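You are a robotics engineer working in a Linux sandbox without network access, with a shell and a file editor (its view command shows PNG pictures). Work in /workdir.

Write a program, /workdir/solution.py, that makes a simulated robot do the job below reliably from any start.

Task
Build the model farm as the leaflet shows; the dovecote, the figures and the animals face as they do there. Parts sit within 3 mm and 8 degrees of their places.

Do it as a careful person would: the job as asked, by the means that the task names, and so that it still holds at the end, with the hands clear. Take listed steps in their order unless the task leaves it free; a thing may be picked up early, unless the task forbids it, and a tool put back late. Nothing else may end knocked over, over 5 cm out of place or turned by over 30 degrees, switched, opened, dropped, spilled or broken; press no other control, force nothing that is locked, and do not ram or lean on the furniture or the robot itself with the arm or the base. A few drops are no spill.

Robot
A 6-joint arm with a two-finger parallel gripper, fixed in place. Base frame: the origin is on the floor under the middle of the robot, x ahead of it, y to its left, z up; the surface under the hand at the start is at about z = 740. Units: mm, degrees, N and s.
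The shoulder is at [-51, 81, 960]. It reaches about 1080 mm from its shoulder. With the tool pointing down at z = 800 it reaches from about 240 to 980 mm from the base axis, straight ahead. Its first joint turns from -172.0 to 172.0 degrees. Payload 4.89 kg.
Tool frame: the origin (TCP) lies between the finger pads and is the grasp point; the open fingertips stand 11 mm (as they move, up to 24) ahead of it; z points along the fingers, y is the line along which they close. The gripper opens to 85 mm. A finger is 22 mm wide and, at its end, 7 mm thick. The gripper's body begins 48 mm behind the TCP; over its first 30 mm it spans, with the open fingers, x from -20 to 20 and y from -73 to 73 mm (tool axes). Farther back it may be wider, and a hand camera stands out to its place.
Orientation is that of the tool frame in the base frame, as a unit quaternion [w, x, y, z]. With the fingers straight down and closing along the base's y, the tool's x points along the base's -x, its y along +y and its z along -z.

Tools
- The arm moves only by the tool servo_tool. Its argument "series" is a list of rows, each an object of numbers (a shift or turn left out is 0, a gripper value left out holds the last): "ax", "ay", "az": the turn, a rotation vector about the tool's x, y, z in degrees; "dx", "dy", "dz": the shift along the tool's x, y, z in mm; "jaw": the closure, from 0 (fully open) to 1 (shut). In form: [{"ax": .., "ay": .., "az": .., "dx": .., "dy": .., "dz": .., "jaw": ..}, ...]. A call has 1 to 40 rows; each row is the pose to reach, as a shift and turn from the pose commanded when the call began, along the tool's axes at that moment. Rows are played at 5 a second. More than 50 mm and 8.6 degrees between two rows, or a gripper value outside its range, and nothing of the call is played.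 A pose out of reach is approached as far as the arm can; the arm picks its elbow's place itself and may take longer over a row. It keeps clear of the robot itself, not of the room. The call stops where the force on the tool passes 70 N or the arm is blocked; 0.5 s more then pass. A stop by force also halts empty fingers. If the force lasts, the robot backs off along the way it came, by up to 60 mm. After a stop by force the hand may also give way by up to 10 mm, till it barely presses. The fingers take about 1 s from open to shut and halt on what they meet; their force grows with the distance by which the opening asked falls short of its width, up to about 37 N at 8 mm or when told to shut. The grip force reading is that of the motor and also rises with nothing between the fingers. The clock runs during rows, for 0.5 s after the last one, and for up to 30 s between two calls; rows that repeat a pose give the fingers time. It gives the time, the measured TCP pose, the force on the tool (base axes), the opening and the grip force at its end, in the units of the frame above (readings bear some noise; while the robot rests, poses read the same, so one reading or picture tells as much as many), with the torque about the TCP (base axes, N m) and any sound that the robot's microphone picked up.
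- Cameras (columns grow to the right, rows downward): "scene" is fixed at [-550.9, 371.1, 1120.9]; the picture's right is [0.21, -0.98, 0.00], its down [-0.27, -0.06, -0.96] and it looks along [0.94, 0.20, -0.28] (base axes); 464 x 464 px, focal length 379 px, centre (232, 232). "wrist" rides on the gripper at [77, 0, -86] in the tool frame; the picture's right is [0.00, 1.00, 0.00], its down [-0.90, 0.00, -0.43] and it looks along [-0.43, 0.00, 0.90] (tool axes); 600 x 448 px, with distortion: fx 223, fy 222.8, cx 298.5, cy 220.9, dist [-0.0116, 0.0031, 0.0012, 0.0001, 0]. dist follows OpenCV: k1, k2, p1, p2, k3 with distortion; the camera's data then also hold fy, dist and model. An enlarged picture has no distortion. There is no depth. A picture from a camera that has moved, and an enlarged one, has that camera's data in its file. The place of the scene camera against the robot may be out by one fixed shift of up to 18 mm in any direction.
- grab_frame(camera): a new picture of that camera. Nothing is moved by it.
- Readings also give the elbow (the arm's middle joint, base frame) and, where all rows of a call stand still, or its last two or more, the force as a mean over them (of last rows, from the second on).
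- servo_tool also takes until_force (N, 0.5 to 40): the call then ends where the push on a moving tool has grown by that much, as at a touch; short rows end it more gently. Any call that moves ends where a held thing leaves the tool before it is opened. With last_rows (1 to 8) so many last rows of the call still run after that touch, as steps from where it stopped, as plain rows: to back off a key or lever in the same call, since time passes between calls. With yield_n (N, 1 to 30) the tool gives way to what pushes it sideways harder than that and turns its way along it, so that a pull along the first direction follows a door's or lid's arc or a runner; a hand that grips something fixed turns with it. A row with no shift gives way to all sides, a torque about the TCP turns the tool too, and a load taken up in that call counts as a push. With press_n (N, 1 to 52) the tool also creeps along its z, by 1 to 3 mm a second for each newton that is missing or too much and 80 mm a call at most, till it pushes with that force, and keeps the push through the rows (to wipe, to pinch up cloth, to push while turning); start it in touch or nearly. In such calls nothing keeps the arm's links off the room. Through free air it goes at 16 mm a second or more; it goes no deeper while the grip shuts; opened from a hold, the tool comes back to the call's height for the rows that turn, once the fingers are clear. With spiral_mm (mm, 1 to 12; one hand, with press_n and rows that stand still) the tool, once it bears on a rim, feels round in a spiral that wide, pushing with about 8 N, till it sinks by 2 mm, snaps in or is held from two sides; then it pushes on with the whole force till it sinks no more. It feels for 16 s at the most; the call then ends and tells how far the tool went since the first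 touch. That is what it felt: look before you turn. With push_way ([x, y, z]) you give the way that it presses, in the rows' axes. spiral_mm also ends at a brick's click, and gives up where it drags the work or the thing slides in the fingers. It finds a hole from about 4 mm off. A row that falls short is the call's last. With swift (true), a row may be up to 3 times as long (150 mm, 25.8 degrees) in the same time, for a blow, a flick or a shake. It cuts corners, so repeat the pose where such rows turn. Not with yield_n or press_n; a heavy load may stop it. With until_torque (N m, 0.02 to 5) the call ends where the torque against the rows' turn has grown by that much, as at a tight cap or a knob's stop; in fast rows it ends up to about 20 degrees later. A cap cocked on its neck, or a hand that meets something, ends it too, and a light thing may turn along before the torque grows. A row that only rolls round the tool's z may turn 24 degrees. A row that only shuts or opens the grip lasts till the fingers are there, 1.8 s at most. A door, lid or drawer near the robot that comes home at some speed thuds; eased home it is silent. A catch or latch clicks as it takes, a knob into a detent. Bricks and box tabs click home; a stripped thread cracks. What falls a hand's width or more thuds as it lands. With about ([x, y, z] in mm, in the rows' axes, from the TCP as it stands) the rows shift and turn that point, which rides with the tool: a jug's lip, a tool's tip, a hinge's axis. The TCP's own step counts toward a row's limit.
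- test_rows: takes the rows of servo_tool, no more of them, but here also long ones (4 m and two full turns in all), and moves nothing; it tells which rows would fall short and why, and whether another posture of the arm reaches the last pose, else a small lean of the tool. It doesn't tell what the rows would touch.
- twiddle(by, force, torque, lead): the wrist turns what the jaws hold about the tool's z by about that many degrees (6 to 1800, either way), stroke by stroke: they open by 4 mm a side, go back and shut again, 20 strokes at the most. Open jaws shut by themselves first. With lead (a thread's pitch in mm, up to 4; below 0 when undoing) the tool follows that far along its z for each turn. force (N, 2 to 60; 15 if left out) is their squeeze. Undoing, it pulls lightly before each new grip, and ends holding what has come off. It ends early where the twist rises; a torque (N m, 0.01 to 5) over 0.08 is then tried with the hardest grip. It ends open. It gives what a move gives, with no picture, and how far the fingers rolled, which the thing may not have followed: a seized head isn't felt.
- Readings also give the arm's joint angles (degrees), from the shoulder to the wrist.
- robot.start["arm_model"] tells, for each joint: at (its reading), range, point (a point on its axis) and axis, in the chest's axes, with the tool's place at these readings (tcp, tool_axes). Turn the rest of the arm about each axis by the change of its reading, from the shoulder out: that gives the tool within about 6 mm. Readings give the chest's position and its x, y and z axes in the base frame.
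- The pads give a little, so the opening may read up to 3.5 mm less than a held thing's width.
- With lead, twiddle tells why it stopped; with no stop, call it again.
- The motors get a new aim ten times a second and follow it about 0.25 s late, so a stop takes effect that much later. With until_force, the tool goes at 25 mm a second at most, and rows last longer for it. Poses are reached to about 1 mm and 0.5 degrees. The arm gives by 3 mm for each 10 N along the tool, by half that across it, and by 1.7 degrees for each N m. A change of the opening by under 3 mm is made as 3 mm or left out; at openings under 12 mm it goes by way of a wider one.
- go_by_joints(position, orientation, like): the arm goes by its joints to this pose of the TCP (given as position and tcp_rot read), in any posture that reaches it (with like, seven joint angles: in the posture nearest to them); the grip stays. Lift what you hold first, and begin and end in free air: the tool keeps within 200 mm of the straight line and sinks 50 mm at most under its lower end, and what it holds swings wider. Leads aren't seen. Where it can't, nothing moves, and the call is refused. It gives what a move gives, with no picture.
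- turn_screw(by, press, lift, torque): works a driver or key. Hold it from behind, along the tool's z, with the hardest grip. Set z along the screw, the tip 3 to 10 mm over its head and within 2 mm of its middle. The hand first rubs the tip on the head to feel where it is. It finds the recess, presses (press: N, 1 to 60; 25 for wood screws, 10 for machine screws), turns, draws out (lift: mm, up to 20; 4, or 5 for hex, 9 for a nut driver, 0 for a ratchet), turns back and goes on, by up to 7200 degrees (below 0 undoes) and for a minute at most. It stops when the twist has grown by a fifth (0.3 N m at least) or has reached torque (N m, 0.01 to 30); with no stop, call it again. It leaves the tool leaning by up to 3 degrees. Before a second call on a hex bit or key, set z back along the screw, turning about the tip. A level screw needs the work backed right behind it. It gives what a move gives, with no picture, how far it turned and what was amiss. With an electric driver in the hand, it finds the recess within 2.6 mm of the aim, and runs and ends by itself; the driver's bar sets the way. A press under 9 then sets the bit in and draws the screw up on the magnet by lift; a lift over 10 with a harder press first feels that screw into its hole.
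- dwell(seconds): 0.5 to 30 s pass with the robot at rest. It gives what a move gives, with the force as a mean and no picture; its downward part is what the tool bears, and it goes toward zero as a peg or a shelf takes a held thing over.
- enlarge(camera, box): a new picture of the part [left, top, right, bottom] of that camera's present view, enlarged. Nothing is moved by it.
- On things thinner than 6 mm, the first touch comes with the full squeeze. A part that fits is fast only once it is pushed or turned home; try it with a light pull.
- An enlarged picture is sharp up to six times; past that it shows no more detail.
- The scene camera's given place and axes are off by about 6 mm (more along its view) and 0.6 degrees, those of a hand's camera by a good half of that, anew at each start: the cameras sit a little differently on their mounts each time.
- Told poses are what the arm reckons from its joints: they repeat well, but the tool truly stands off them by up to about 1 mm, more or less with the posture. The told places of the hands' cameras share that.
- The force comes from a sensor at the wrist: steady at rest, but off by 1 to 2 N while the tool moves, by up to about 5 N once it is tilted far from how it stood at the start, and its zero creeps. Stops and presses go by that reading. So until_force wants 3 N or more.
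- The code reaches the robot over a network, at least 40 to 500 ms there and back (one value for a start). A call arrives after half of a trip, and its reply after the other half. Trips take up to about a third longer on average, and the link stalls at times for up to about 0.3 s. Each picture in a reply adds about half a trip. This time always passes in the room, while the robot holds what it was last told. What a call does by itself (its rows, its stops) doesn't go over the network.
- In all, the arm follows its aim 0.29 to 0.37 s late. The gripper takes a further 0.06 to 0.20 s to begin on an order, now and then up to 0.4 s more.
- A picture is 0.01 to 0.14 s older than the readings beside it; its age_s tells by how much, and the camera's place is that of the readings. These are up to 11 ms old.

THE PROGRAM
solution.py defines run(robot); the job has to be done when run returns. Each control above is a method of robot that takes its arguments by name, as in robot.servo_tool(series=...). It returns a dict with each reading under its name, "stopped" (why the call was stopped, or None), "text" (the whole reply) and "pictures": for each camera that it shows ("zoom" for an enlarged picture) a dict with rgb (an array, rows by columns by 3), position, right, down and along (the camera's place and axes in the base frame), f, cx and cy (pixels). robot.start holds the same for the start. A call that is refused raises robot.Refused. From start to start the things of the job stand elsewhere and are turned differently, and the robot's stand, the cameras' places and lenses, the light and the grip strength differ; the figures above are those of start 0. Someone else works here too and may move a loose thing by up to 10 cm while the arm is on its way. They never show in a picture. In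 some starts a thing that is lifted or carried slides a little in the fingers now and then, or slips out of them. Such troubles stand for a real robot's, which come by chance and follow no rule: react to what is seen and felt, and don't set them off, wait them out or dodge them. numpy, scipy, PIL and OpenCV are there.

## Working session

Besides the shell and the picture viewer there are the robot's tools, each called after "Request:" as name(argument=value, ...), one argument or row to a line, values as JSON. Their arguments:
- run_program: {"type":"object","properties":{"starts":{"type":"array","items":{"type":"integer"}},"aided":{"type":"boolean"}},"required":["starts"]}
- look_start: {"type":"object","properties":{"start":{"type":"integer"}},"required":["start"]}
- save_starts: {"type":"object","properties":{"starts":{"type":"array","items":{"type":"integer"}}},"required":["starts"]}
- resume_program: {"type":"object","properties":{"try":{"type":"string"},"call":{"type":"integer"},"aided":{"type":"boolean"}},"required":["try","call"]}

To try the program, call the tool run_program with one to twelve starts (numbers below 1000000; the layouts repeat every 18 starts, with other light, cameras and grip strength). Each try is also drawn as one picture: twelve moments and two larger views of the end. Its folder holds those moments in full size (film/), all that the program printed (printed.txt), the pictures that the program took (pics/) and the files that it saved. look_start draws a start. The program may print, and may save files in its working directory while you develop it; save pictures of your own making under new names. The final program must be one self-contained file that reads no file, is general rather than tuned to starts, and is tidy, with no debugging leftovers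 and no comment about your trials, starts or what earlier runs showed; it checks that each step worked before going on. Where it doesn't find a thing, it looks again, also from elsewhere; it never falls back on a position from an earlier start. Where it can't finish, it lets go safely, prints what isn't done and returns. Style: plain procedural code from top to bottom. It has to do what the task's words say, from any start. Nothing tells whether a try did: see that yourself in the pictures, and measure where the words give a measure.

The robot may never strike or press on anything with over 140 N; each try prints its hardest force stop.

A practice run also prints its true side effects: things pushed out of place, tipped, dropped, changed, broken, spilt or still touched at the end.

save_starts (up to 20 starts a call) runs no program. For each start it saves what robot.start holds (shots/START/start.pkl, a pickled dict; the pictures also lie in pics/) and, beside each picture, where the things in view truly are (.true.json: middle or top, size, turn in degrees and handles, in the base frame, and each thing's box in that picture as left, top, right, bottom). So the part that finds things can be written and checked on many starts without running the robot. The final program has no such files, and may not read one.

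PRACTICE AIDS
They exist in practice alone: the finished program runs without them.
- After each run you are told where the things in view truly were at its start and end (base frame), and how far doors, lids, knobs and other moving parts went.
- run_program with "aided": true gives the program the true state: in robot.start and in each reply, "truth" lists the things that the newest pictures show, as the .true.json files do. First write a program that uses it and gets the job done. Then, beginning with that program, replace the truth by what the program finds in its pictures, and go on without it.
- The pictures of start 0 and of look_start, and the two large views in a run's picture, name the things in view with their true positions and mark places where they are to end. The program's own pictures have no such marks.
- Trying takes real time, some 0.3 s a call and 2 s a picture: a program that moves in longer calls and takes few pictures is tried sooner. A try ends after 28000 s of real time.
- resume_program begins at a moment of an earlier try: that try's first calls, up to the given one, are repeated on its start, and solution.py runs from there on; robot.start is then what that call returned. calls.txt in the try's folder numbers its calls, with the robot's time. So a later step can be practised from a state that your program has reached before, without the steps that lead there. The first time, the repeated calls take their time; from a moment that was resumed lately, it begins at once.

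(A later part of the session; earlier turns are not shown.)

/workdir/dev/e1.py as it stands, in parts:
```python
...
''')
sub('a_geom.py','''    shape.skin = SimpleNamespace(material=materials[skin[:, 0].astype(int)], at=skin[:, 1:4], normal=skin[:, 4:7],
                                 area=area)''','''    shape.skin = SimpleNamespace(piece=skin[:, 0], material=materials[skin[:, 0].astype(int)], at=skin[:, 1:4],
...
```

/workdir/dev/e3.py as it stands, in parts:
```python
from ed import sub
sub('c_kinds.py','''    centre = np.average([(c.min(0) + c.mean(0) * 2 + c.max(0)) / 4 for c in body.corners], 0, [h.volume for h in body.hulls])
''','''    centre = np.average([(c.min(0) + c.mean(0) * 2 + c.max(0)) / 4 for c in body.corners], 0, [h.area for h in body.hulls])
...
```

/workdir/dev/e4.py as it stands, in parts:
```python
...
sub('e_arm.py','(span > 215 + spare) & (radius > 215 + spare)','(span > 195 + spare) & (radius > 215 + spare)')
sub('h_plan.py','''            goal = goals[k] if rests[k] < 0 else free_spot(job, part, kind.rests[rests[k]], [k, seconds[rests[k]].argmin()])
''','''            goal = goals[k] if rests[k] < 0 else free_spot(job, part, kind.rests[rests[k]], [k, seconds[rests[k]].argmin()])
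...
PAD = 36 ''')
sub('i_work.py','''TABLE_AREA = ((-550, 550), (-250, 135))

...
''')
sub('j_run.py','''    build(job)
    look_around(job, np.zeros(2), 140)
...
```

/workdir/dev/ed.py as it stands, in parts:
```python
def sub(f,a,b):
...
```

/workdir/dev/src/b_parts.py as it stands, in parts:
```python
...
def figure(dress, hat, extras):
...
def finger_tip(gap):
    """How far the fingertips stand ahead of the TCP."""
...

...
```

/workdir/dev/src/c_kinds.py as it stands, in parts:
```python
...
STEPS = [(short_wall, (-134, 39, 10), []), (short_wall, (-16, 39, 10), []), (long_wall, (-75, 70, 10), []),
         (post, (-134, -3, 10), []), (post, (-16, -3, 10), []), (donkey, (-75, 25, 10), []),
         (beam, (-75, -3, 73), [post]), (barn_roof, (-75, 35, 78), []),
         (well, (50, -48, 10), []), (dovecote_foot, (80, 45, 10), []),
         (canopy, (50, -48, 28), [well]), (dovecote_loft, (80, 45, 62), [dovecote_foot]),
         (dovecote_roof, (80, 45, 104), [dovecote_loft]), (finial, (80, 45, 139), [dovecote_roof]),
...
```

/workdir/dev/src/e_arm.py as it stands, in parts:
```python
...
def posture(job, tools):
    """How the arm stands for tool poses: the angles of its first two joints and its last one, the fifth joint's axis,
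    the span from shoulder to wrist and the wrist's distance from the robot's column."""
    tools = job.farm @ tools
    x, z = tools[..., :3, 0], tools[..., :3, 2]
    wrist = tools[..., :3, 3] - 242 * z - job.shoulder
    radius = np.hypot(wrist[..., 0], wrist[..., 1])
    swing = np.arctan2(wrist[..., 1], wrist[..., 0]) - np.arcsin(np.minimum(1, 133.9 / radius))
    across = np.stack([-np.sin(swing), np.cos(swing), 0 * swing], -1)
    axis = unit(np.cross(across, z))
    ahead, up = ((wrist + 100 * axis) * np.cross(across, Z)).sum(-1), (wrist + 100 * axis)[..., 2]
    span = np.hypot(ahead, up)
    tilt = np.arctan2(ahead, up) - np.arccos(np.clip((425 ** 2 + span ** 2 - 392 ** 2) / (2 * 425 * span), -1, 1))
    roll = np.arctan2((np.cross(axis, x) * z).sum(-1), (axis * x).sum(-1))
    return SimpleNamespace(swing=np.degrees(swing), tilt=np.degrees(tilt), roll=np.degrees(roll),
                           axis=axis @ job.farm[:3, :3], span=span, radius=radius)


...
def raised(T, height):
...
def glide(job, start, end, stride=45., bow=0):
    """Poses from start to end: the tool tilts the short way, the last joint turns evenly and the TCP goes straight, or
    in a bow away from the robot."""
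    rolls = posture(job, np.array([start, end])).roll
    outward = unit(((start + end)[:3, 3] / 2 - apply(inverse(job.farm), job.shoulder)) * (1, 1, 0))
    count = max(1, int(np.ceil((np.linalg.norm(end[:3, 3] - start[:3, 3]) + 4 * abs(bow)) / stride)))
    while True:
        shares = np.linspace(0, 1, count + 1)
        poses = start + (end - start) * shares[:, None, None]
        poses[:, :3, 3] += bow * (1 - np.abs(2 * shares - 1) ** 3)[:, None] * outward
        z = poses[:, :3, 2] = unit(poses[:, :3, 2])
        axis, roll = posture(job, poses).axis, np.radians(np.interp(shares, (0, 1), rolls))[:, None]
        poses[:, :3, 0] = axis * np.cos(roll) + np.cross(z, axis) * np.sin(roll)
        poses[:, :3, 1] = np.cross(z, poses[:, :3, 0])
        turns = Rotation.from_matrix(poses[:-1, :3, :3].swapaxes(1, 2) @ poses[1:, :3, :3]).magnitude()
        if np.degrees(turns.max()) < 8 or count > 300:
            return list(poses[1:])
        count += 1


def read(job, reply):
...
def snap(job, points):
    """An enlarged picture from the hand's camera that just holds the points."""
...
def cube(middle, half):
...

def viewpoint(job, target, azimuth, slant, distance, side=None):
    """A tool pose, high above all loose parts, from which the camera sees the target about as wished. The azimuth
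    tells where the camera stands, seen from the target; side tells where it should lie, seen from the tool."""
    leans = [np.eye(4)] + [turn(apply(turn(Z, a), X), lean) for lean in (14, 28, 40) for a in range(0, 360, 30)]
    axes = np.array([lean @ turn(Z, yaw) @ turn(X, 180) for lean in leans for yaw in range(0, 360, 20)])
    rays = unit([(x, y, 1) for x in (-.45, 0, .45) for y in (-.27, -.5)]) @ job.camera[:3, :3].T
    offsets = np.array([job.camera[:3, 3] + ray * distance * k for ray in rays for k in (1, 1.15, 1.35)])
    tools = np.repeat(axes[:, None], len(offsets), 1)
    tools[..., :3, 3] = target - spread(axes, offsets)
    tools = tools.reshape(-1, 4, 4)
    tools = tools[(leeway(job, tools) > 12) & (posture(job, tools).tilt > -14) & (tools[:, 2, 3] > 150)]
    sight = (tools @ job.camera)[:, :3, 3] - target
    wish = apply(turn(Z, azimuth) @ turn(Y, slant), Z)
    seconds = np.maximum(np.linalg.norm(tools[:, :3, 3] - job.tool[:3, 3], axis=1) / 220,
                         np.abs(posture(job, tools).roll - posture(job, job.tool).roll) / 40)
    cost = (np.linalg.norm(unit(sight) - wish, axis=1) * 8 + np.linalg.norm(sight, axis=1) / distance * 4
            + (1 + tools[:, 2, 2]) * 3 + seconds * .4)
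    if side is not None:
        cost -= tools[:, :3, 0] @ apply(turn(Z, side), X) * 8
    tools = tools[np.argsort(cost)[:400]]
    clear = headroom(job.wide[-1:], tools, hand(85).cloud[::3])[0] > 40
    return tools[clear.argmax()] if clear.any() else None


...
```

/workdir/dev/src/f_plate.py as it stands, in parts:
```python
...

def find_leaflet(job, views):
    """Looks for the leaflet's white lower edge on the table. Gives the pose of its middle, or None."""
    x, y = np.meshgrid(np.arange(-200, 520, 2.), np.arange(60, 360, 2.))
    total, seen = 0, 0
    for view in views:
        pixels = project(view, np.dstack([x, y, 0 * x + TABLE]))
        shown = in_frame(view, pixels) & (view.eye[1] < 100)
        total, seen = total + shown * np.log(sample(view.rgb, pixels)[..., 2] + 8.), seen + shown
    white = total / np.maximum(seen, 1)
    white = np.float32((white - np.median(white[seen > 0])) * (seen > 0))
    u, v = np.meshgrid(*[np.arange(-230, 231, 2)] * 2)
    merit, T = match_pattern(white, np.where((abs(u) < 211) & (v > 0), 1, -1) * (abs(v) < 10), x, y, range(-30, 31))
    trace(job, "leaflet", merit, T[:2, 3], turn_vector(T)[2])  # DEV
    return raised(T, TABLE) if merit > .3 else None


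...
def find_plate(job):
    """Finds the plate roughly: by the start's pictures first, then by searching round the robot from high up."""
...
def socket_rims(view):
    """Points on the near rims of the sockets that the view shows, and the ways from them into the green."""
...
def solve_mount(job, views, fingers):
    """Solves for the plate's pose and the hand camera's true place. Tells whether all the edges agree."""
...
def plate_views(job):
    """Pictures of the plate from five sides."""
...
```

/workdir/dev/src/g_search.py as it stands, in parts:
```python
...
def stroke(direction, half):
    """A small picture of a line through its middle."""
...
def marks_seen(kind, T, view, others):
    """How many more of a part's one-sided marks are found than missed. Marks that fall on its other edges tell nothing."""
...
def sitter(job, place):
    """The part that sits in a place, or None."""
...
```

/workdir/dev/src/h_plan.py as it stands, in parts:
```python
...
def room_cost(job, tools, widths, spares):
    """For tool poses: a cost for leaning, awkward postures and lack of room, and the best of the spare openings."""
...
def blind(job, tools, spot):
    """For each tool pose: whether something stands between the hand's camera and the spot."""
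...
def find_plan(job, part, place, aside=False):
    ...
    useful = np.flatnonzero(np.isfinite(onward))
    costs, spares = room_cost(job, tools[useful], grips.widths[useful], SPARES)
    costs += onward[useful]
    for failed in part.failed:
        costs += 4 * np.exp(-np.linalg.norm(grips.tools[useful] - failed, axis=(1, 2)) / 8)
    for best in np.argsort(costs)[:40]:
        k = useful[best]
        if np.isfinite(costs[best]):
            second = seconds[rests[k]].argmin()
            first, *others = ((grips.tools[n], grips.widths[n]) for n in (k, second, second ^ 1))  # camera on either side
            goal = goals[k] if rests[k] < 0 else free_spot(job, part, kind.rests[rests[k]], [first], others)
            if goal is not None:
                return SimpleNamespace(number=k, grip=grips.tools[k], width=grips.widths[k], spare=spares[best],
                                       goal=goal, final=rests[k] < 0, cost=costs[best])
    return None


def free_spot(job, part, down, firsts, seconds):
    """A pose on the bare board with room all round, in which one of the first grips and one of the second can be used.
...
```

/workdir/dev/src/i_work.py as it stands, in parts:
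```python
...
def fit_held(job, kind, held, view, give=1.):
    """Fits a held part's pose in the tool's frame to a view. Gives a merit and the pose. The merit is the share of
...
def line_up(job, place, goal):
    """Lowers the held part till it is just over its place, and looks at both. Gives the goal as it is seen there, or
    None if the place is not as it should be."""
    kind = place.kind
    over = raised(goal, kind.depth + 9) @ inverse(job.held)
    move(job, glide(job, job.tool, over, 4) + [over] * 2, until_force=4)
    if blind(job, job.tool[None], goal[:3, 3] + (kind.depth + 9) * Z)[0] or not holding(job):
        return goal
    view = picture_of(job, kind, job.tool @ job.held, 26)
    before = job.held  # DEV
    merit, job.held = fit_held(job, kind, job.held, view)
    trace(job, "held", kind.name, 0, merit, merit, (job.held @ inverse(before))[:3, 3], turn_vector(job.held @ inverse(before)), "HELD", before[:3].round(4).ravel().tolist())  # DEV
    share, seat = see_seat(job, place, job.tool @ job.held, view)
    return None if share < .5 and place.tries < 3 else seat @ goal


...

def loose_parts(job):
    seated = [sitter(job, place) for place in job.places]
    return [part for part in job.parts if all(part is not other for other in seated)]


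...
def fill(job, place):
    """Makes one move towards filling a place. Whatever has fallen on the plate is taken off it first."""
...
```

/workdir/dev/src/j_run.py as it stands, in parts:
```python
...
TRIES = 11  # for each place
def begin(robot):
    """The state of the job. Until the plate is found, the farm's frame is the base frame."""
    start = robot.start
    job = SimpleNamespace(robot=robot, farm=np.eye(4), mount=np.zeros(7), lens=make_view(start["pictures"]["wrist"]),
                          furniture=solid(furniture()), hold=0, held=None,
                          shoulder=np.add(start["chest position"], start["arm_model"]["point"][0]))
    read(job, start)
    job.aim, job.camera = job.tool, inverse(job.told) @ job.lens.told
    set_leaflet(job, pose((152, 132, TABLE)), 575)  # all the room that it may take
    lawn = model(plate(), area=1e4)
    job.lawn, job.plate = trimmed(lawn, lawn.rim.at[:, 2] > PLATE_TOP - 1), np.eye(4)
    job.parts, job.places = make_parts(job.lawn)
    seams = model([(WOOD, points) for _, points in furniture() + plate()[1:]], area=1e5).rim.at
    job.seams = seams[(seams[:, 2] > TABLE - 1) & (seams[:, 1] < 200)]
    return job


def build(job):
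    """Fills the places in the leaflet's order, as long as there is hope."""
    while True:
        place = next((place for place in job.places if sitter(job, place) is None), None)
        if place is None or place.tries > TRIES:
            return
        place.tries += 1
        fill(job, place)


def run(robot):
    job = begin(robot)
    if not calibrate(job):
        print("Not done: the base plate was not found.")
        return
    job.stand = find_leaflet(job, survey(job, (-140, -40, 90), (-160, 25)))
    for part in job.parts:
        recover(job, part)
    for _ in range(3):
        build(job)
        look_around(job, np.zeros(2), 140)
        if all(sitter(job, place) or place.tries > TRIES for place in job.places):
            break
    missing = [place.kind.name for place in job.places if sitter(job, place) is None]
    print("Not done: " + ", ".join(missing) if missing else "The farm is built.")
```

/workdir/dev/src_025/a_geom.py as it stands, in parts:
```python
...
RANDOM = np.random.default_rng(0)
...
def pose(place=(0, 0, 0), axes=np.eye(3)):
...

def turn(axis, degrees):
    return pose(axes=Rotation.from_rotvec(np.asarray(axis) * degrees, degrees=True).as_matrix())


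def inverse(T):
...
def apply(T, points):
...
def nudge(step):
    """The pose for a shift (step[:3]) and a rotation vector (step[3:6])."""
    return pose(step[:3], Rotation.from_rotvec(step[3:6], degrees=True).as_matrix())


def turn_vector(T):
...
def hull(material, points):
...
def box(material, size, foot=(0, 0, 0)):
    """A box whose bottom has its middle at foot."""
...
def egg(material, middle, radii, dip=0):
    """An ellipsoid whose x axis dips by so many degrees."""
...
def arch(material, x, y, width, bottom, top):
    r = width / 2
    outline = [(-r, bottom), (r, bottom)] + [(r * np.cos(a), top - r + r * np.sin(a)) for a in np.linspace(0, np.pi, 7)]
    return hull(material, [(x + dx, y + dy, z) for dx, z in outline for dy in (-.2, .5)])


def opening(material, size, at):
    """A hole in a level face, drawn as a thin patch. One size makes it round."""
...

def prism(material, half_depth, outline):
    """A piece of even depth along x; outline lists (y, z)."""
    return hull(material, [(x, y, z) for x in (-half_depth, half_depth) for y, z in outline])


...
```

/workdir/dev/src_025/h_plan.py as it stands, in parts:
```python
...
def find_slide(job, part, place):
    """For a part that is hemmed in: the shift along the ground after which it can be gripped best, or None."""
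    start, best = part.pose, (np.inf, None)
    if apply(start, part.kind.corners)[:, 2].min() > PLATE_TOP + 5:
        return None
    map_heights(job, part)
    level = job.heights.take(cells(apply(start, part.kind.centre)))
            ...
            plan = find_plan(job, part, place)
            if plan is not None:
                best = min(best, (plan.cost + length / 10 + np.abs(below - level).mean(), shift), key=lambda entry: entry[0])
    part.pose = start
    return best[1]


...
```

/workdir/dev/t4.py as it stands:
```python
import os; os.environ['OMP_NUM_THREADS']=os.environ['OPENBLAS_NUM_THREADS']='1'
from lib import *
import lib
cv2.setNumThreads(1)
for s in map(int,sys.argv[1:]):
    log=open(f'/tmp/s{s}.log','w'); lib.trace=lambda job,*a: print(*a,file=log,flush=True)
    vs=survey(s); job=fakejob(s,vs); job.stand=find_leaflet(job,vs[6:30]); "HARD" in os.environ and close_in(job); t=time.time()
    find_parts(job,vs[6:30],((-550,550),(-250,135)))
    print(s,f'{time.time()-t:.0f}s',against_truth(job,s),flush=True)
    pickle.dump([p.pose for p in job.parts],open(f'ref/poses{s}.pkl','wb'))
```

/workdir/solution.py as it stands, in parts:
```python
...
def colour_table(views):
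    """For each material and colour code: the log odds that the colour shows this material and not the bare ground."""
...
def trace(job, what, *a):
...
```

```bash
cd /workdir/dev; sed -n 1,34p src/f_plate.py; sed -n 99,175p src/f_plate.py; sed -n 1,35p src/b_parts.py; sed -n 165,190p src/b_parts.py
```

```text
# ------------------------------------------------------------------------------------------------------------- plate

def match_pattern(image, pattern, x, y, yaws):
    """Where a square pattern fits best into an image whose pixels lie at x and y: a merit and the pose."""
    best, middle = (-np.inf, np.eye(4)), len(pattern) // 2
    pattern = np.float32(pattern / np.abs(pattern).sum())
    for yaw in yaws:
        turned = cv2.warpAffine(pattern, cv2.getRotationMatrix2D((middle, middle), -yaw, 1), pattern.shape)
        _, merit, _, (i, j) = cv2.minMaxLoc(cv2.filter2D(image, -1, turned, borderType=cv2.BORDER_CONSTANT))
        if merit > best[0]:
            best = merit, pose((x[j, i], y[j, i], 0)) @ turn(Z, yaw)
    return best


def match_plate(view, level):
    """Looks for the plate in a view whose frame has the board at this level. Gives a merit and the plate's pose."""
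    cell, count = 3, 400
    ray = apply(view.pose, (*(view.size / 2 - view.centre) / view.f, 1)) - view.eye
    middle = view.eye + ray * np.clip((level + PLATE_TOP - view.eye[2]) / min(ray[2], -1e-3), 0, 1200)
    x, y = np.meshgrid(*[(np.arange(count) - count / 2) * cell + m for m in middle[:2]])
    pixels = project(view, np.dstack([x, y, 0 * x + level + PLATE_TOP]))
    red, green, blue = np.log(sample(view.rgb, pixels).astype(np.float32) + 8).transpose(2, 0, 1)
    seen = in_frame(view, pixels).astype(np.float32)
    olive = green - red + .3 * np.clip(green - blue, 0, .5) - .3 * np.clip(4.2 - green, 0, 1)
    usual = cv2.blur(olive * seen, (151, 151)) / (cv2.blur(seen, (151, 151)) + 1e-3)
    olive = np.clip((olive - usual - .07) / .06, -1, 1) * seen
    u, v = np.meshgrid(*[(np.arange(141) - 70) * cell] * 2)
    pattern = np.where((abs(u) < 155) & (abs(v) < 90), 1, -.5 * ((abs(u) < 175) & (abs(v) < 110)))
    for sx, sy, length, width in SOCKETS:
        pattern[(abs(u - sx) < length / 2) & (abs(v - sy) < width / 2)] = -2
    merit, T = match_pattern(olive, pattern, x, y, range(0, 360, 3))
    return merit, raised(T, level)
    keep = (((view.eye - points) * normals).sum(1) > 0) & in_sight(view, points, view.hand)
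    return points[keep], normals[keep]


def stripe_borders():
    """Points round the light stripes on the open fingers, in the tool's frame, and the ways from them into these."""
    top, rows = finger_tip(85) - 37.1, []
    for side in (-1, 1):
        rows += [(11, side * 44.17, z, 0, side, 0) for z in np.linspace(top + 2, top + 29, 60)]
        rows += [(11, side * 49.23, z, 0, -side, 0) for z in np.linspace(top + 2, top + 15, 40)]
        rows += [(11, side * y, top, 0, 0, 1) for y in np.linspace(45.2, 48.2, 50)]
    return np.hsplit(np.array(rows), 2)


def bright_edges(view, points, normals, reach):
    """Looks near the points for where it gets brighter along the normals. Gives the points and normals for which it
    does, and the pixels."""
    if not len(points):
        return points, normals, points[:, :2]
    steps = np.arange(-reach - 1.5, reach + 1.5, .04)
    pixels = project(view, points[:, None] + normals[:, None] * steps[:, None])
    slope = ndimage.gaussian_filter1d(sample(view.light, pixels)[..., 1], 10, order=1, mode="nearest")
    best = np.arange(len(points)), (slope * (np.abs(steps) < reach)).argmax(1)
    keep = (slope[best] > .0006) & (np.abs(steps[best[1]]) < reach - .05)
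    return points[keep], normals[keep], pixels[best][keep]


def edge_misses(view, points, normals, pixels, facing):
    """How far the edges seen lie from the points, measured in the faces that bear them."""
    rays = np.c_[(pixels - view.centre) / view.f, np.ones(len(pixels))] @ view.pose[:3, :3].T
    lengths = (points - view.eye) @ facing / (rays @ facing)
    return ((view.eye + rays * lengths[:, None] - points) * normals).sum(1)


def solve_mount(job, views, fingers):
    """Solves for the plate's pose and the hand camera's true place. Tells whether all the edges agree."""
    rough, guess = job.farm, np.zeros(13)

    def misses(x):
        rows = [edge_misses(place_view(view, rough @ nudge(x), x[6:]), *edges, Z) for view, edges in zip(views, rims)]
        return np.concatenate(rows + [edge_misses(place_view(fingers, fingers.tool, x[6:]), *stripes, X),
                                      x[6:] / (40, 40, 60, 4, 4, 4, 3)])

    for reach, close in ((9, 0), (8, 0), (5, 0), (3, 0), (1.5, 2.5), (1.2, 1.5), (1, 1)):
        rims = [bright_edges(place_view(view, rough @ nudge(guess), guess[6:]), *socket_rims(view), reach) for view in views]
        stripes = bright_edges(place_view(fingers, fingers.tool, guess[6:]), *stripe_borders(), close)
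        fit = least_squares(misses, guess, loss="cauchy", f_scale=max(reach, close) / 4)
        guess = fit.x
    set_farm(job, rough @ nudge(guess[:6] * (1, 1, 1, 0, 0, 1)))
    job.mount = guess[6:]
    for view in views:
        place_view(view, job.farm, job.mount)
    trace(job, "calibrated", guess, len(fit.fun), len(stripes[0]), np.median(np.abs(fit.fun)))  # DEV
    return sum(len(edges[0]) for edges in rims) > 250 and np.median(np.abs(fit.fun)) < .3


def plate_views(job):
    """Pictures of the plate from five sides."""
    map_heights(job)
    return [view for azimuth, slant, side in ((-135, 35, 180), (-90, 40, -90), (-45, 35, 0), (45, 25, 60), (0, 0, -60))
            for view in look(job, PLATE_TOP * Z, (150, 85, 0), azimuth, slant, 290, side)]


def calibrate(job):
    """Pictures the plate from several sides, and the fingers; from that, sets up the farm's frame, the camera and
    the colours. Tells whether it worked."""
    views = [find_plate(job)]
    if views[0] is None:
        return False
    fingers = snap(job, apply(job.tool, cube((0, 0, finger_tip(85) - 19), (13, 54, 23))))
    views += plate_views(job)
    if not solve_mount(job, views, fingers):
        return False
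    job.colours = colour_table(views)
    return True


# ------------------------------------------------------------------------------------------------------------ shapes

(OCHRE, WALNUT, TILE, STONE, RECESS, BRASS, LEAF, MOSS, GREY, WHITE, BLACK, BLUE, RED, CLOAK, STRAW, LILAC,
 GRASS, WOOD) = range(18)
TABLE, TRAY_TOP, SOCKET_FLOOR, PLATE_TOP = -12, 9, 10, 20
TABLE_HEIGHT = 740  # above the floor


def long_wall():
    return [box(OCHRE, (130, 12, 75))]


def short_wall():
    pieces = [box(OCHRE, (12, 38, 75))]
    for side in (-1, 1):
        pieces += [box(BLACK, (.8, 12, 18.4), (side * 6.1, 0, 36.9))]
        pieces += [box(BLUE, (1.0, 7.2, 20.2), (side * 5.8, y, 36.3)) for y in (-9.5, 9.5)]
    return pieces


def post():
    return [box(WALNUT, (14, 14, 63)), lathe(STRAW, [(3.1, 62), (3.0, 70.6), (1.9, 73)])]


def beam():
    return [box(WALNUT, (140, 18, 12))] + [opening(BLACK, 7, (x, 0, z)) for x in (-59, 59) for z in (0, 12)]


def barn_roof():
    return [box(WALNUT, (104, 56, 7)), box(WALNUT, (150, 106, 3.9), (0, 0, 7.4)), gable(TILE, 150, 106, 10.5, 33.4),
            box(OCHRE, (18, 18, 30), (0, 0, 24)), opening(BLACK, (12.0, 12.0), (0, 0, 54))]




@functools.cache
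def hand(gap):
    """The hand in the tool's frame, opened by gap. cloud samples all of it; front is what its camera can see of it."""
    h, t = gap / 2, finger_tip(gap)
    elbow = 62 + gap * .14
    sides = [(11, [(h, t), (h + 7.3, t), (h, t - 38), (h + 7.3, t - 38)]),
             (12, [(h + 7, t - 7), (h + 13, t - 7), (h + 32, t - 46), (h + 32, t - 56), (h + 1, t - 50), (h + 1, t - 38)]),
             (19.5, [(h + 1, t - 39), (h + 14, t - 39), (h + 14, t - 48), (h + 1, t - 50), (7, -75), (20, -80)]),
             (14, [(h + 20, t - 46), (h + 32, t - 46), (elbow, -62), (elbow, -100), (20, -100)])]
    pieces = [prism(BLACK, depth, np.multiply(outline, (side, 1))) for depth, outline in sides for side in (-1, 1)]
    pieces += [prism(BLACK, 20, [(-16, -48), (16, -48), (42, -78), (-42, -78)]), lathe(BLACK, [(38, -78), (40, -190)]),
               box(BLACK, (35, 28, 52), (-37.5, 0, -112)), box(BLACK, (42, 14, 33), (55, 0, -125)),
               hull(BLACK, [(x, y, z) for y in (-14, 14) for x, z in ((64, -76), (87, -62), (98, -88), (73, -106))])]
    shape = solid(pieces)
    shape.front = solid(pieces[:10])
    edges = bare_samples(shape, [edge_samples(h, 4) for h in shape.hulls])
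    faces = bare_samples(shape, [face_samples(h, 30) for h in shape.hulls])
    points = np.vstack([edges[:, 1:4], faces[faces[:, 6] > -.7, 1:4]])
    coarse = np.where(points[:, 2:] > t - 25, points // 4, points // 9 + 100)
    points = np.vstack([shape.every, points[np.unique(coarse, axis=0, return_index=True)[1]]])
    shape.cloud = np.vstack([points[points[:, 2] > -130], lathe(BLACK, [(45, z) for z in (-145, -165, -190)])[1],
                             lathe(BLACK, [(r, z) for r in (70, 110, 150) for z in (-195, -290)], sides=12)[1]])
    return shape
```

```bash
cd /workdir/dev; python - <<'E'
from ed import sub
sub('f_plate.py','''    views = [find_plate(job)]
    if views[0] is None:
        return False
    fingers = snap(job, apply(job.tool, cube((0, 0, finger_tip(85) - 19), (13, 54, 23))))
    views += plate_views(job)
    if not solve_mount(job, views, fingers):
        return False
    job.colours = colour_table(views)
    return True
''','''    first = find_plate(job)
    if first is None:
        return False
    fingers = snap(job, apply(job.tool, cube((0, 0, finger_tip(85) - 19), (13, 54, 23))))
    for earlier in ([first], [], []):
        views = earlier + plate_views(job)
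        if solve_mount(job, views, fingers):
            job.colours = colour_table(views)
            return True
    return False
''')
sub('a_geom.py','''    outline = [(-r, bottom), (r, bottom)] + [(r * np.cos(a), top - r + r * np.sin(a)) for a in np.linspace(0, np.pi, 7)]
    return hull(material, [(x + dx, y + dy, z) for dx, z in outline for dy in (-.2, .5)])''','''    profile = [(-r, bottom), (r, bottom)] + [(r * np.cos(a), top - r + r * np.sin(a)) for a in np.linspace(0, np.pi, 7)]
    return hull(material, [(x + dx, y + dy, z) for dx, z in profile for dy in (-.2, .5)])''')
sub('a_geom.py','''def prism(material, half_depth, outline):
    """A piece of even depth along x; outline lists (y, z)."""
    return hull(material, [(x, y, z) for x in (-half_depth, half_depth) for y, z in outline])''','''def prism(material, half_depth, profile):
    """A piece of even depth along x; profile lists (y, z)."""
    return hull(material, [(x, y, z) for x in (-half_depth, half_depth) for y, z in profile])''')
sub('b_parts.py','np.multiply(outline, (side, 1))) for depth, outline in sides','np.multiply(profile, (side, 1))) for depth, profile in sides')
sub('j_run.py','def build(job):','def fill_places(job):')
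sub('j_run.py','        build(job)','        fill_places(job)')
s=open('src/e_arm.py').read()
a=s.index('def viewpoint'); s=s[:a]+s[a:].replace('distance','standoff'); open('src/e_arm.py','w').write(s)
E
python build.py final; python lint.py; awk 'length>120{print NR": "length}' ../solution.py | wc -l;  awk 'length>120{print}' ../solution.py; sed -n 58,148p src/b_parts.py | grep -n "def \|#\|\"\"\""
```

```text
2072 lines
unused local find_leaflet {'job'}
unused local line_up {'merit'}
unused {'run'}
32
    """A solid with samples of its edges (rim) and of its surface (skin). Wide roofs, whose edges are ribbed, get few."""
    shape.rim = SimpleNamespace(piece=rim[:, 0], at=rim[:, 1:4], way=rim[:, 4:7], left=rim[:, 7:10], right=rim[:, 10:13],
    return [box(STONE, (38, 38, 32)), opening(BLACK, 16.1, (0, 0, 32))] + [opening(BLACK, 5.8, (x, 0, 32)) for x in (-13.9, 14.0)]
    return figure(WHITE, BLUE, [egg(STRAW, (0, -8.8, 39.8), (5.1, 4.0, 6.3)), box(RED, (8.0, 1.8, 4.0), (0, -9.1, 47.1))])
             (12, [(h + 7, t - 7), (h + 13, t - 7), (h + 32, t - 46), (h + 32, t - 56), (h + 1, t - 50), (h + 1, t - 38)]),
    centre = np.average([(c.min(0) + c.mean(0) * 2 + c.max(0)) / 4 for c in body.corners], 0, [h.area for h in body.hulls])
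        pieces = [(material, points + spot) for other, spot, _ in STEPS if other in bearers for material, points in other()]
    return points.astype(np.float32) @ poses[:, :3, :3].astype(np.float32).swapaxes(1, 2) + poses[:, None, :3, 3].astype(np.float32)
    return np.min([812 - arm.span, arm.span - 195, arm.radius - 215, 2 * (173 - np.abs(arm.roll)), 6 * (arm.tilt - body)], 0)
            row = dict(zip(("dx", "dy", "dz", "ax", "ay", "az"), np.r_[step[:3, 3], turn_vector(step)].round(3).tolist()))
    poses += [T for start, end in zip(line[stops], line[stops[1:]]) for T in glide(job, start, end, 48)] + [line[-1]] * 2
    """Maps the ground with the leaflet at this pose. The pictures on it, above where parts may lie, are to be ignored."""
        rims = [bright_edges(place_view(view, rough @ nudge(guess), guess[6:]), *socket_rims(view), reach) for view in views]
    edges = crisp & [slope >= cv2.dilate(slope, np.uint8(stroke(a + np.pi / 2, 2) > .4)) for a, slope in zip(ways, fine)]
    """How many more of a part's one-sided marks are found than missed. Marks that fall on its other edges tell nothing."""
    return poses[np.argmax([8 * (U is poses[0]) + sum(marks_seen(kind, U, view, others) for view in views) for U in poses])]
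    poses[:, :3, :3] = (Rotation.from_rotvec(leans, degrees=True) * Rotation.from_rotvec(yaws, degrees=True)).as_matrix() @ poses[:, :3, :3]
    turns = RANDOM.normal(size=(count, 3)) * sizes * 50 / np.maximum(np.ptp(kind.corners, axis=0)[[[1, 0, 0], [2, 2, 1]]].max(0) / 2, 12)
    flips = np.eye(3)[RANDOM.integers(3, size=count)] * RANDOM.choice((0, 90, 180, 270), (count, 1), p=(.85, .04, .07, .04))
    poses = [pose((*slot, 0)) @ turn(Z, yaw) for slot in kind.slots for yaw in range(0, 360, 90)[:4 // len(kind.alike) + 1]]
    return poses + [place.pose @ T for place in job.places if place.kind is kind and place.tries for T in kind.play + cocked]
    costs = np.array([room_cost(job, tools, grips.widths, {6: 0})[0] + 1.5 * blind(job, raised(tools, kind.depth), mouth)
            first, *others = ((grips.tools[n], grips.widths[n]) for n in (k, second, second ^ 1))  # camera on either side
        costs += np.min([room_cost(job, poses @ tool, np.full(len(poses), width), {16: 0})[0] for tool, width in grips], 0)
                found += [] if plan is None else [(plan.cost + length / 10 + steps.mean() + RANDOM.uniform(0, 4), shift)]
    """Fits a part's pose anew. Gives the share of its edges that were matched, the pose and how many views showed it."""
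    """Goes in to a pose, and so much deeper if there is room, and shuts the fingers there. Tells whether it got there."""
    costs = sum(room_cost(job, pose(step + 3 * Z) @ tools, np.zeros(len(tools), int), {0: 0})[0] for step in (0 * X, shift))
    return next((spot for spot in (free_spot(job, part, down, grips, grips) for down in rests) if spot is not None), None)
    """Brings the held part over its goal and lowers it till it meets something, slowly at the socket's rim and floor."""
    view = snap(job, np.vstack([apply(part.pose, part.kind.corners), cube((*part.pose[:2, 3] * .6, 10), (110, 80, 10))]))
    homes = [next(home for home in job.places if home.kind is part.kind and sitter(job, home) is None) for part in parts]
3:def canopy():
9:def cypress():
14:def donkey():
23:def sheep():
32:def figure(dress, hat, extras):
42:def shepherd():
46:def flower_seller():
52:def hen_keeper():
56:def bulk(build):
57:    """What the fingers feel of a part; for the finely shaped ones it is plainer than their looks."""
77:# The plate's sockets: x, y and their size.
83:def slab(material, *spans):
87:def plate():
```

```bash
cd /workdir/dev; python - <<'E'
from ed import sub
sub('a_geom.py','''    """A solid with samples of its edges (rim) and of its surface (skin). Wide roofs, whose edges are ribbed, get few."""''','''    """A solid with samples of its edges (rim) and its surface (skin). Wide roofs, whose edges are ribbed, get few."""''')
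sub('a_geom.py','''    shape.rim = SimpleNamespace(piece=rim[:, 0], at=rim[:, 1:4], way=rim[:, 4:7], left=rim[:, 7:10], right=rim[:, 10:13],
                                sharp=(rim[:, 7:10] * rim[:, 10:13]).sum(1) < .8)''','''    shape.rim = SimpleNamespace(piece=rim[:, 0], at=rim[:, 1:4], way=rim[:, 4:7], left=rim[:, 7:10],
                                right=rim[:, 10:13], sharp=(rim[:, 7:10] * rim[:, 10:13]).sum(1) < .8)''')
sub('b_parts.py','''    return [box(STONE, (38, 38, 32)), opening(BLACK, 16.1, (0, 0, 32))] + [opening(BLACK, 5.8, (x, 0, 32)) for x in (-13.9, 14.0)]''','''    return ([box(STONE, (38, 38, 32)), opening(BLACK, 16.1, (0, 0, 32))]
            + [opening(BLACK, 5.8, (x, 0, 32)) for x in (-13.9, 14.0)])''')
sub('b_parts.py','''    return figure(WHITE, BLUE, [egg(STRAW, (0, -8.8, 39.8), (5.1, 4.0, 6.3)), box(RED, (8.0, 1.8, 4.0), (0, -9.1, 47.1))])''','''    hen = [egg(STRAW, (0, -8.8, 39.8), (5.1, 4.0, 6.3)), box(RED, (8.0, 1.8, 4.0), (0, -9.1, 47.1))]
    return figure(WHITE, BLUE, hen)''')
sub('b_parts.py','''(h + 32, t - 46), (h + 32, t - 56), (h + 1, t - 50), (h + 1, t - 38)]),''','''(h + 32, t - 46), (h + 32, t - 56), (h + 1, t - 50),
                   (h + 1, t - 38)]),''')
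sub('c_kinds.py','''    centre = np.average([(c.min(0) + c.mean(0) * 2 + c.max(0)) / 4 for c in body.corners], 0, [h.area for h in body.hulls])''','''    middles = [(c.min(0) + c.mean(0) * 2 + c.max(0)) / 4 for c in body.corners]
    centre = np.average(middles, 0, [h.area for h in body.hulls])''')
sub('c_kinds.py','''        pieces = [(material, points + spot) for other, spot, _ in STEPS if other in bearers for material, points in other()]''','''        pieces = [(material, points + spot) for other, spot, _ in STEPS if other in bearers
                  for material, points in other()]''')
sub('e_arm.py','''    return points.astype(np.float32) @ poses[:, :3, :3].astype(np.float32).swapaxes(1, 2) + poses[:, None, :3, 3].astype(np.float32)''','''    poses = poses.astype(np.float32)
    return points.astype(np.float32) @ poses[:, :3, :3].swapaxes(1, 2) + poses[:, None, :3, 3]''')
sub('e_arm.py','''2 * (173 - np.abs(arm.roll)), 6 * (arm.tilt - body)], 0)''','''2 * (173 - np.abs(arm.roll)),
                   6 * (arm.tilt - body)], 0)''')
sub('e_arm.py','''            row = dict(zip(("dx", "dy", "dz", "ax", "ay", "az"), np.r_[step[:3, 3], turn_vector(step)].round(3).tolist()))''','''            numbers = np.r_[step[:3, 3], turn_vector(step)].round(3).tolist()
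            row = dict(zip(("dx", "dy", "dz", "ax", "ay", "az"), numbers))''')
sub('e_arm.py','''    poses += [T for start, end in zip(line[stops], line[stops[1:]]) for T in glide(job, start, end, 48)] + [line[-1]] * 2
''','''    poses += [T for start, end in zip(line[stops], line[stops[1:]]) for T in glide(job, start, end, 48)]
    poses += [line[-1]] * 2
''')
sub('f_plate.py','''The pictures on it, above where parts may lie, are to be ignored."""''','''Its pictures, above where parts may lie, are to be ignored."""''')
sub('f_plate.py','''*socket_rims(view), reach) for view in views]''','''*socket_rims(view), reach)
                for view in views]''')
sub('f_plate.py','def find_leaflet(job, views):','def find_leaflet(views):')
sub('f_plate.py','''    trace(job, "leaflet", merit''','''    trace(None, "leaflet", merit''')
sub('j_run.py','find_leaflet(job, survey','find_leaflet(survey')
sub('g_search.py','''    edges = crisp & [slope >= cv2.dilate(slope, np.uint8(stroke(a + np.pi / 2, 2) > .4)) for a, slope in zip(ways, fine)]''','''    edges = crisp & [slope >= cv2.dilate(slope, np.uint8(stroke(a + np.pi / 2, 2) > .4))
                     for a, slope in zip(ways, fine)]''')
sub('g_search.py','''Marks that fall on its other edges tell nothing."""''','''Those on its other edges tell nothing."""''')
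sub('g_search.py','''    return poses[np.argmax([8 * (U is poses[0]) + sum(marks_seen(kind, U, view, others) for view in views) for U in poses])]''','''    merits = [sum(marks_seen(kind, U, view, others) for view in views) for U in poses]
    return poses[np.argmax(np.add(merits, (8, 0, 0, 0)))]''')
sub('g_search.py','''    poses[:, :3, :3] = (Rotation.from_rotvec(leans, degrees=True) * Rotation.from_rotvec(yaws, degrees=True)).as_matrix() @ poses[:, :3, :3]''','''    poses[:, :3, :3] = matrices(leans) @ matrices(yaws) @ poses[:, :3, :3]''')
sub('g_search.py','''    turns = RANDOM.normal(size=(count, 3)) * sizes * 50 / np.maximum(np.ptp(kind.corners, axis=0)[[[1, 0, 0], [2, 2, 1]]].max(0) / 2, 12)
''','''    levers = np.maximum(np.ptp(kind.corners, axis=0)[[[1, 0, 0], [2, 2, 1]]].max(0) / 2, 12)
    turns = RANDOM.normal(size=(count, 3)) * sizes * 50 / levers
''')
sub('g_search.py','''    flips = np.eye(3)[RANDOM.integers(3, size=count)] * RANDOM.choice((0, 90, 180, 270), (count, 1), p=(.85, .04, .07, .04))
    moved = poses.copy()
    moved[:, :3, :3] = (Rotation.from_rotvec(turns, degrees=True).as_matrix() @ poses[:, :3, :3]
                        @ Rotation.from_rotvec(flips, degrees=True).as_matrix())
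''','''    axes = np.eye(3)[RANDOM.integers(3, size=count)]
    flips = axes * RANDOM.choice((0, 90, 180, 270), (count, 1), p=(.85, .04, .07, .04))
    moved = poses.copy()
    moved[:, :3, :3] = matrices(turns) @ poses[:, :3, :3] @ matrices(flips)
''')
sub('a_geom.py','''def turn(axis, degrees):
    return pose(axes=Rotation.from_rotvec(np.asarray(axis) * degrees, degrees=True).as_matrix())''','''def matrices(vectors):
    return Rotation.from_rotvec(vectors, degrees=True).as_matrix()


def turn(axis, degrees):
    return pose(axes=matrices(np.asarray(axis) * degrees))''')
sub('a_geom.py','''pose(step[:3], Rotation.from_rotvec(step[3:6], degrees=True).as_matrix())''','''pose(step[:3], matrices(step[3:6]))''')
sub('g_search.py','''    poses = [pose((*slot, 0)) @ turn(Z, yaw) for slot in kind.slots for yaw in range(0, 360, 90)[:4 // len(kind.alike) + 1]]
    mouth = pose(kind.depth * Z)
    cocked = [raised(mouth @ turn(axis, 13) @ inverse(mouth), 5) for axis in (X, -X, Y, -Y)]
    return poses + [place.pose @ T for place in job.places if place.kind is kind and place.tries for T in kind.play + cocked]
''','''    yaws, mouth = range(0, 360, 90)[:4 // len(kind.alike) + 1], pose(kind.depth * Z)
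    seats = kind.play + [raised(mouth @ turn(axis, 13) @ inverse(mouth), 5) for axis in (X, -X, Y, -Y)]
    return ([pose((*slot, 0)) @ turn(Z, yaw) for slot in kind.slots for yaw in yaws]
            + [place.pose @ T for place in job.places if place.kind is kind and place.tries for T in seats])
''')
sub('h_plan.py','''    costs = np.array([room_cost(job, tools, grips.widths, {6: 0})[0] + 1.5 * blind(job, raised(tools, kind.depth), mouth)
''','''    costs = np.array([room_cost(job, tools, grips.widths, {6: 0})[0]
                      + 1.5 * blind(job, raised(tools, kind.depth), mouth)
''')
sub('h_plan.py','''            second = seconds[rests[k]].argmin()
            first, *others = ((grips.tools[n], grips.widths[n]) for n in (k, second, second ^ 1))  # camera on either side
''','''            second = seconds[rests[k]].argmin()  # second ^ 1 is the same grip with the camera on the other side
            first, *others = ((grips.tools[n], grips.widths[n]) for n in (k, second, second ^ 1))
''')
sub('h_plan.py','''np.full(len(poses), width), {16: 0})[0] for tool, width in grips], 0)''','''np.full(len(poses), width), {16: 0})[0]
                         for tool, width in grips], 0)''')
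sub('h_plan.py','''                found += [] if plan is None else [(plan.cost + length / 10 + steps.mean() + RANDOM.uniform(0, 4), shift)]
''','''                if plan is not None:
                    found.append((plan.cost + length / 10 + steps.mean() + RANDOM.uniform(0, 4), shift))
''')
sub('i_work.py','''Gives the share of its edges that were matched, the pose and how many views showed it."""''','''Gives the share of matched edges, the pose and how many views showed it."""''')
sub('i_work.py','''"""Goes in to a pose, and so much deeper if there is room, and shuts the fingers there. Tells whether it got there."""''','''"""Goes in to a pose, and so much deeper if there is room, and shuts the fingers. Tells whether it got there."""''')
sub('i_work.py','''np.zeros(len(tools), int), {0: 0})[0] for step in (0 * X, shift))''','''np.zeros(len(tools), int), {0: 0})[0]
                for step in (0 * X, shift))''')
sub('i_work.py','''    return next((spot for spot in (free_spot(job, part, down, grips, grips) for down in rests) if spot is not None), None)''','''    spots = (free_spot(job, part, down, grips, grips) for down in rests)
    return next((spot for spot in spots if spot is not None), None)''')
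sub('i_work.py','''"""Brings the held part over its goal and lowers it till it meets something, slowly at the socket's rim and floor."""''','''"""Lowers the held part towards its goal till it meets something, slowly at the socket's rim and floor."""''')
sub('i_work.py','''    view = snap(job, np.vstack([apply(part.pose, part.kind.corners), cube((*part.pose[:2, 3] * .6, 10), (110, 80, 10))]))''','''    lawn = cube((*part.pose[:2, 3] * .6, 10), (110, 80, 10))
    view = snap(job, np.vstack([apply(part.pose, part.kind.corners), lawn]))''')
sub('i_work.py','''    homes = [next(home for home in job.places if home.kind is part.kind and sitter(job, home) is None) for part in parts]''','''    homes = [next(home for home in empty_places(job) if home.kind is part.kind) for part in parts]''')
sub('i_work.py','''def loose_parts(job):''','''def empty_places(job):
    return [place for place in job.places if sitter(job, place) is None]


def loose_parts(job):''')
sub('i_work.py','''    merit, job.held = fit_held(job, kind, job.held, view)
    trace(job, "held", kind.name, 0, merit, merit''','''    merit = fit_held(job, kind, job.held, view)[0]  # DEV
    job.held = fit_held(job, kind, job.held, view)[1]
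    trace(job, "held", kind.name, 0, merit, merit''')
sub('j_run.py','''    while True:
        place = next((place for place in job.places if sitter(job, place) is None), None)
        if place is None or place.tries > TRIES:
            return
        place.tries += 1
        fill(job, place)
''','''    while not finished(job):
        place = empty_places(job)[0]
        place.tries += 1
        fill(job, place)
''')
sub('j_run.py','''def fill_places(job):''','''def finished(job):
    """Tells whether all places are filled, or the one that is due has had all its tries."""
    return all(place.tries > TRIES for place in empty_places(job)[:1])


def fill_places(job):''')
sub('j_run.py','''        if all(sitter(job, place) or place.tries > TRIES for place in job.places):
            break
    missing = [place.kind.name for place in job.places if sitter(job, place) is None]
''','''        if finished(job):
            break
    missing = [place.kind.name for place in empty_places(job)]
''')
s=open('st.py').read().replace('find_leaflet(job,','find_leaflet('); open('st.py','w').write(s)
E
grep -l "find_leaflet(job" *.py; python build.py final; python lint.py; awk 'length>120{print}' ../solution.py; sed -n 1,12p ../solution.py | head -3; tail -32 ../solution.py
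```

```text
t4.py
2102 lines
unused {'run'}
"""Builds the model farm of the leaflet.

All parts and the furniture are known as sets of convex pieces. The hand camera is calibrated on the green base plate,
    job.seams = seams[(seams[:, 2] > TABLE - 1) & (seams[:, 1] < 200)]
    return job


def finished(job):
    """Tells whether all places are filled, or the one that is due has had all its tries."""
    return all(place.tries > TRIES for place in empty_places(job)[:1])


def fill_places(job):
    """Fills the places in the leaflet's order, as long as there is hope."""
    while not finished(job):
        place = empty_places(job)[0]
        place.tries += 1
        fill(job, place)


def run(robot):
    job = begin(robot)
    if not calibrate(job):
        print("Not done: the base plate was not found.")
        return
    job.stand = find_leaflet(survey(job, (-140, -40, 90), (-160, 25)))
    for part in job.parts:
        recover(job, part)
    for _ in range(3):
        fill_places(job)
        look_around(job, np.zeros(2), 140)
        if finished(job):
            break
    missing = [place.kind.name for place in empty_places(job)]
    print("Not done: " + ", ".join(missing) if missing else "The farm is built.")
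```

```bash
cd /workdir/dev; sed -i 's/find_leaflet(job, */find_leaflet(/' t4.py; python - <<'E'
from ed import sub
sub('j_run.py','hold=0, held=None,','hold=0, held=None, stand=None,')
E
sed -i 's/^INJECT = .*/INJECT = 0/' dtrace.py; cp -r src src_028; python build.py; python t37.py 2>&1 | tail -2 | cut -c1-150; (python t4.py 1 7 12 2>&1 | tail -5 | cut -c1-200); cp ref_bak/* ref/
```

```text
2172 lines
choose short wall 0.96 [-134.   39.   10.] t0 y0; 0.38 [-134.   36.   15.] t13 y-0; 0.28 [-137.   39.   15.] t13 y1; 0.24 [-134.   42.   15.] t13 y0; 
choose post 0.89 [-16.  -3.  10.] t0 y-0; 0.59 [-16.  -0.  15.] t13 y-0; 0.59 [-16.  -5.  15.] t13 y-0; 0.40 [-18.  -3.  15.] t13 y0; -0.25 [-275.   1
1 21s []
7 21s []
12 20s []
```

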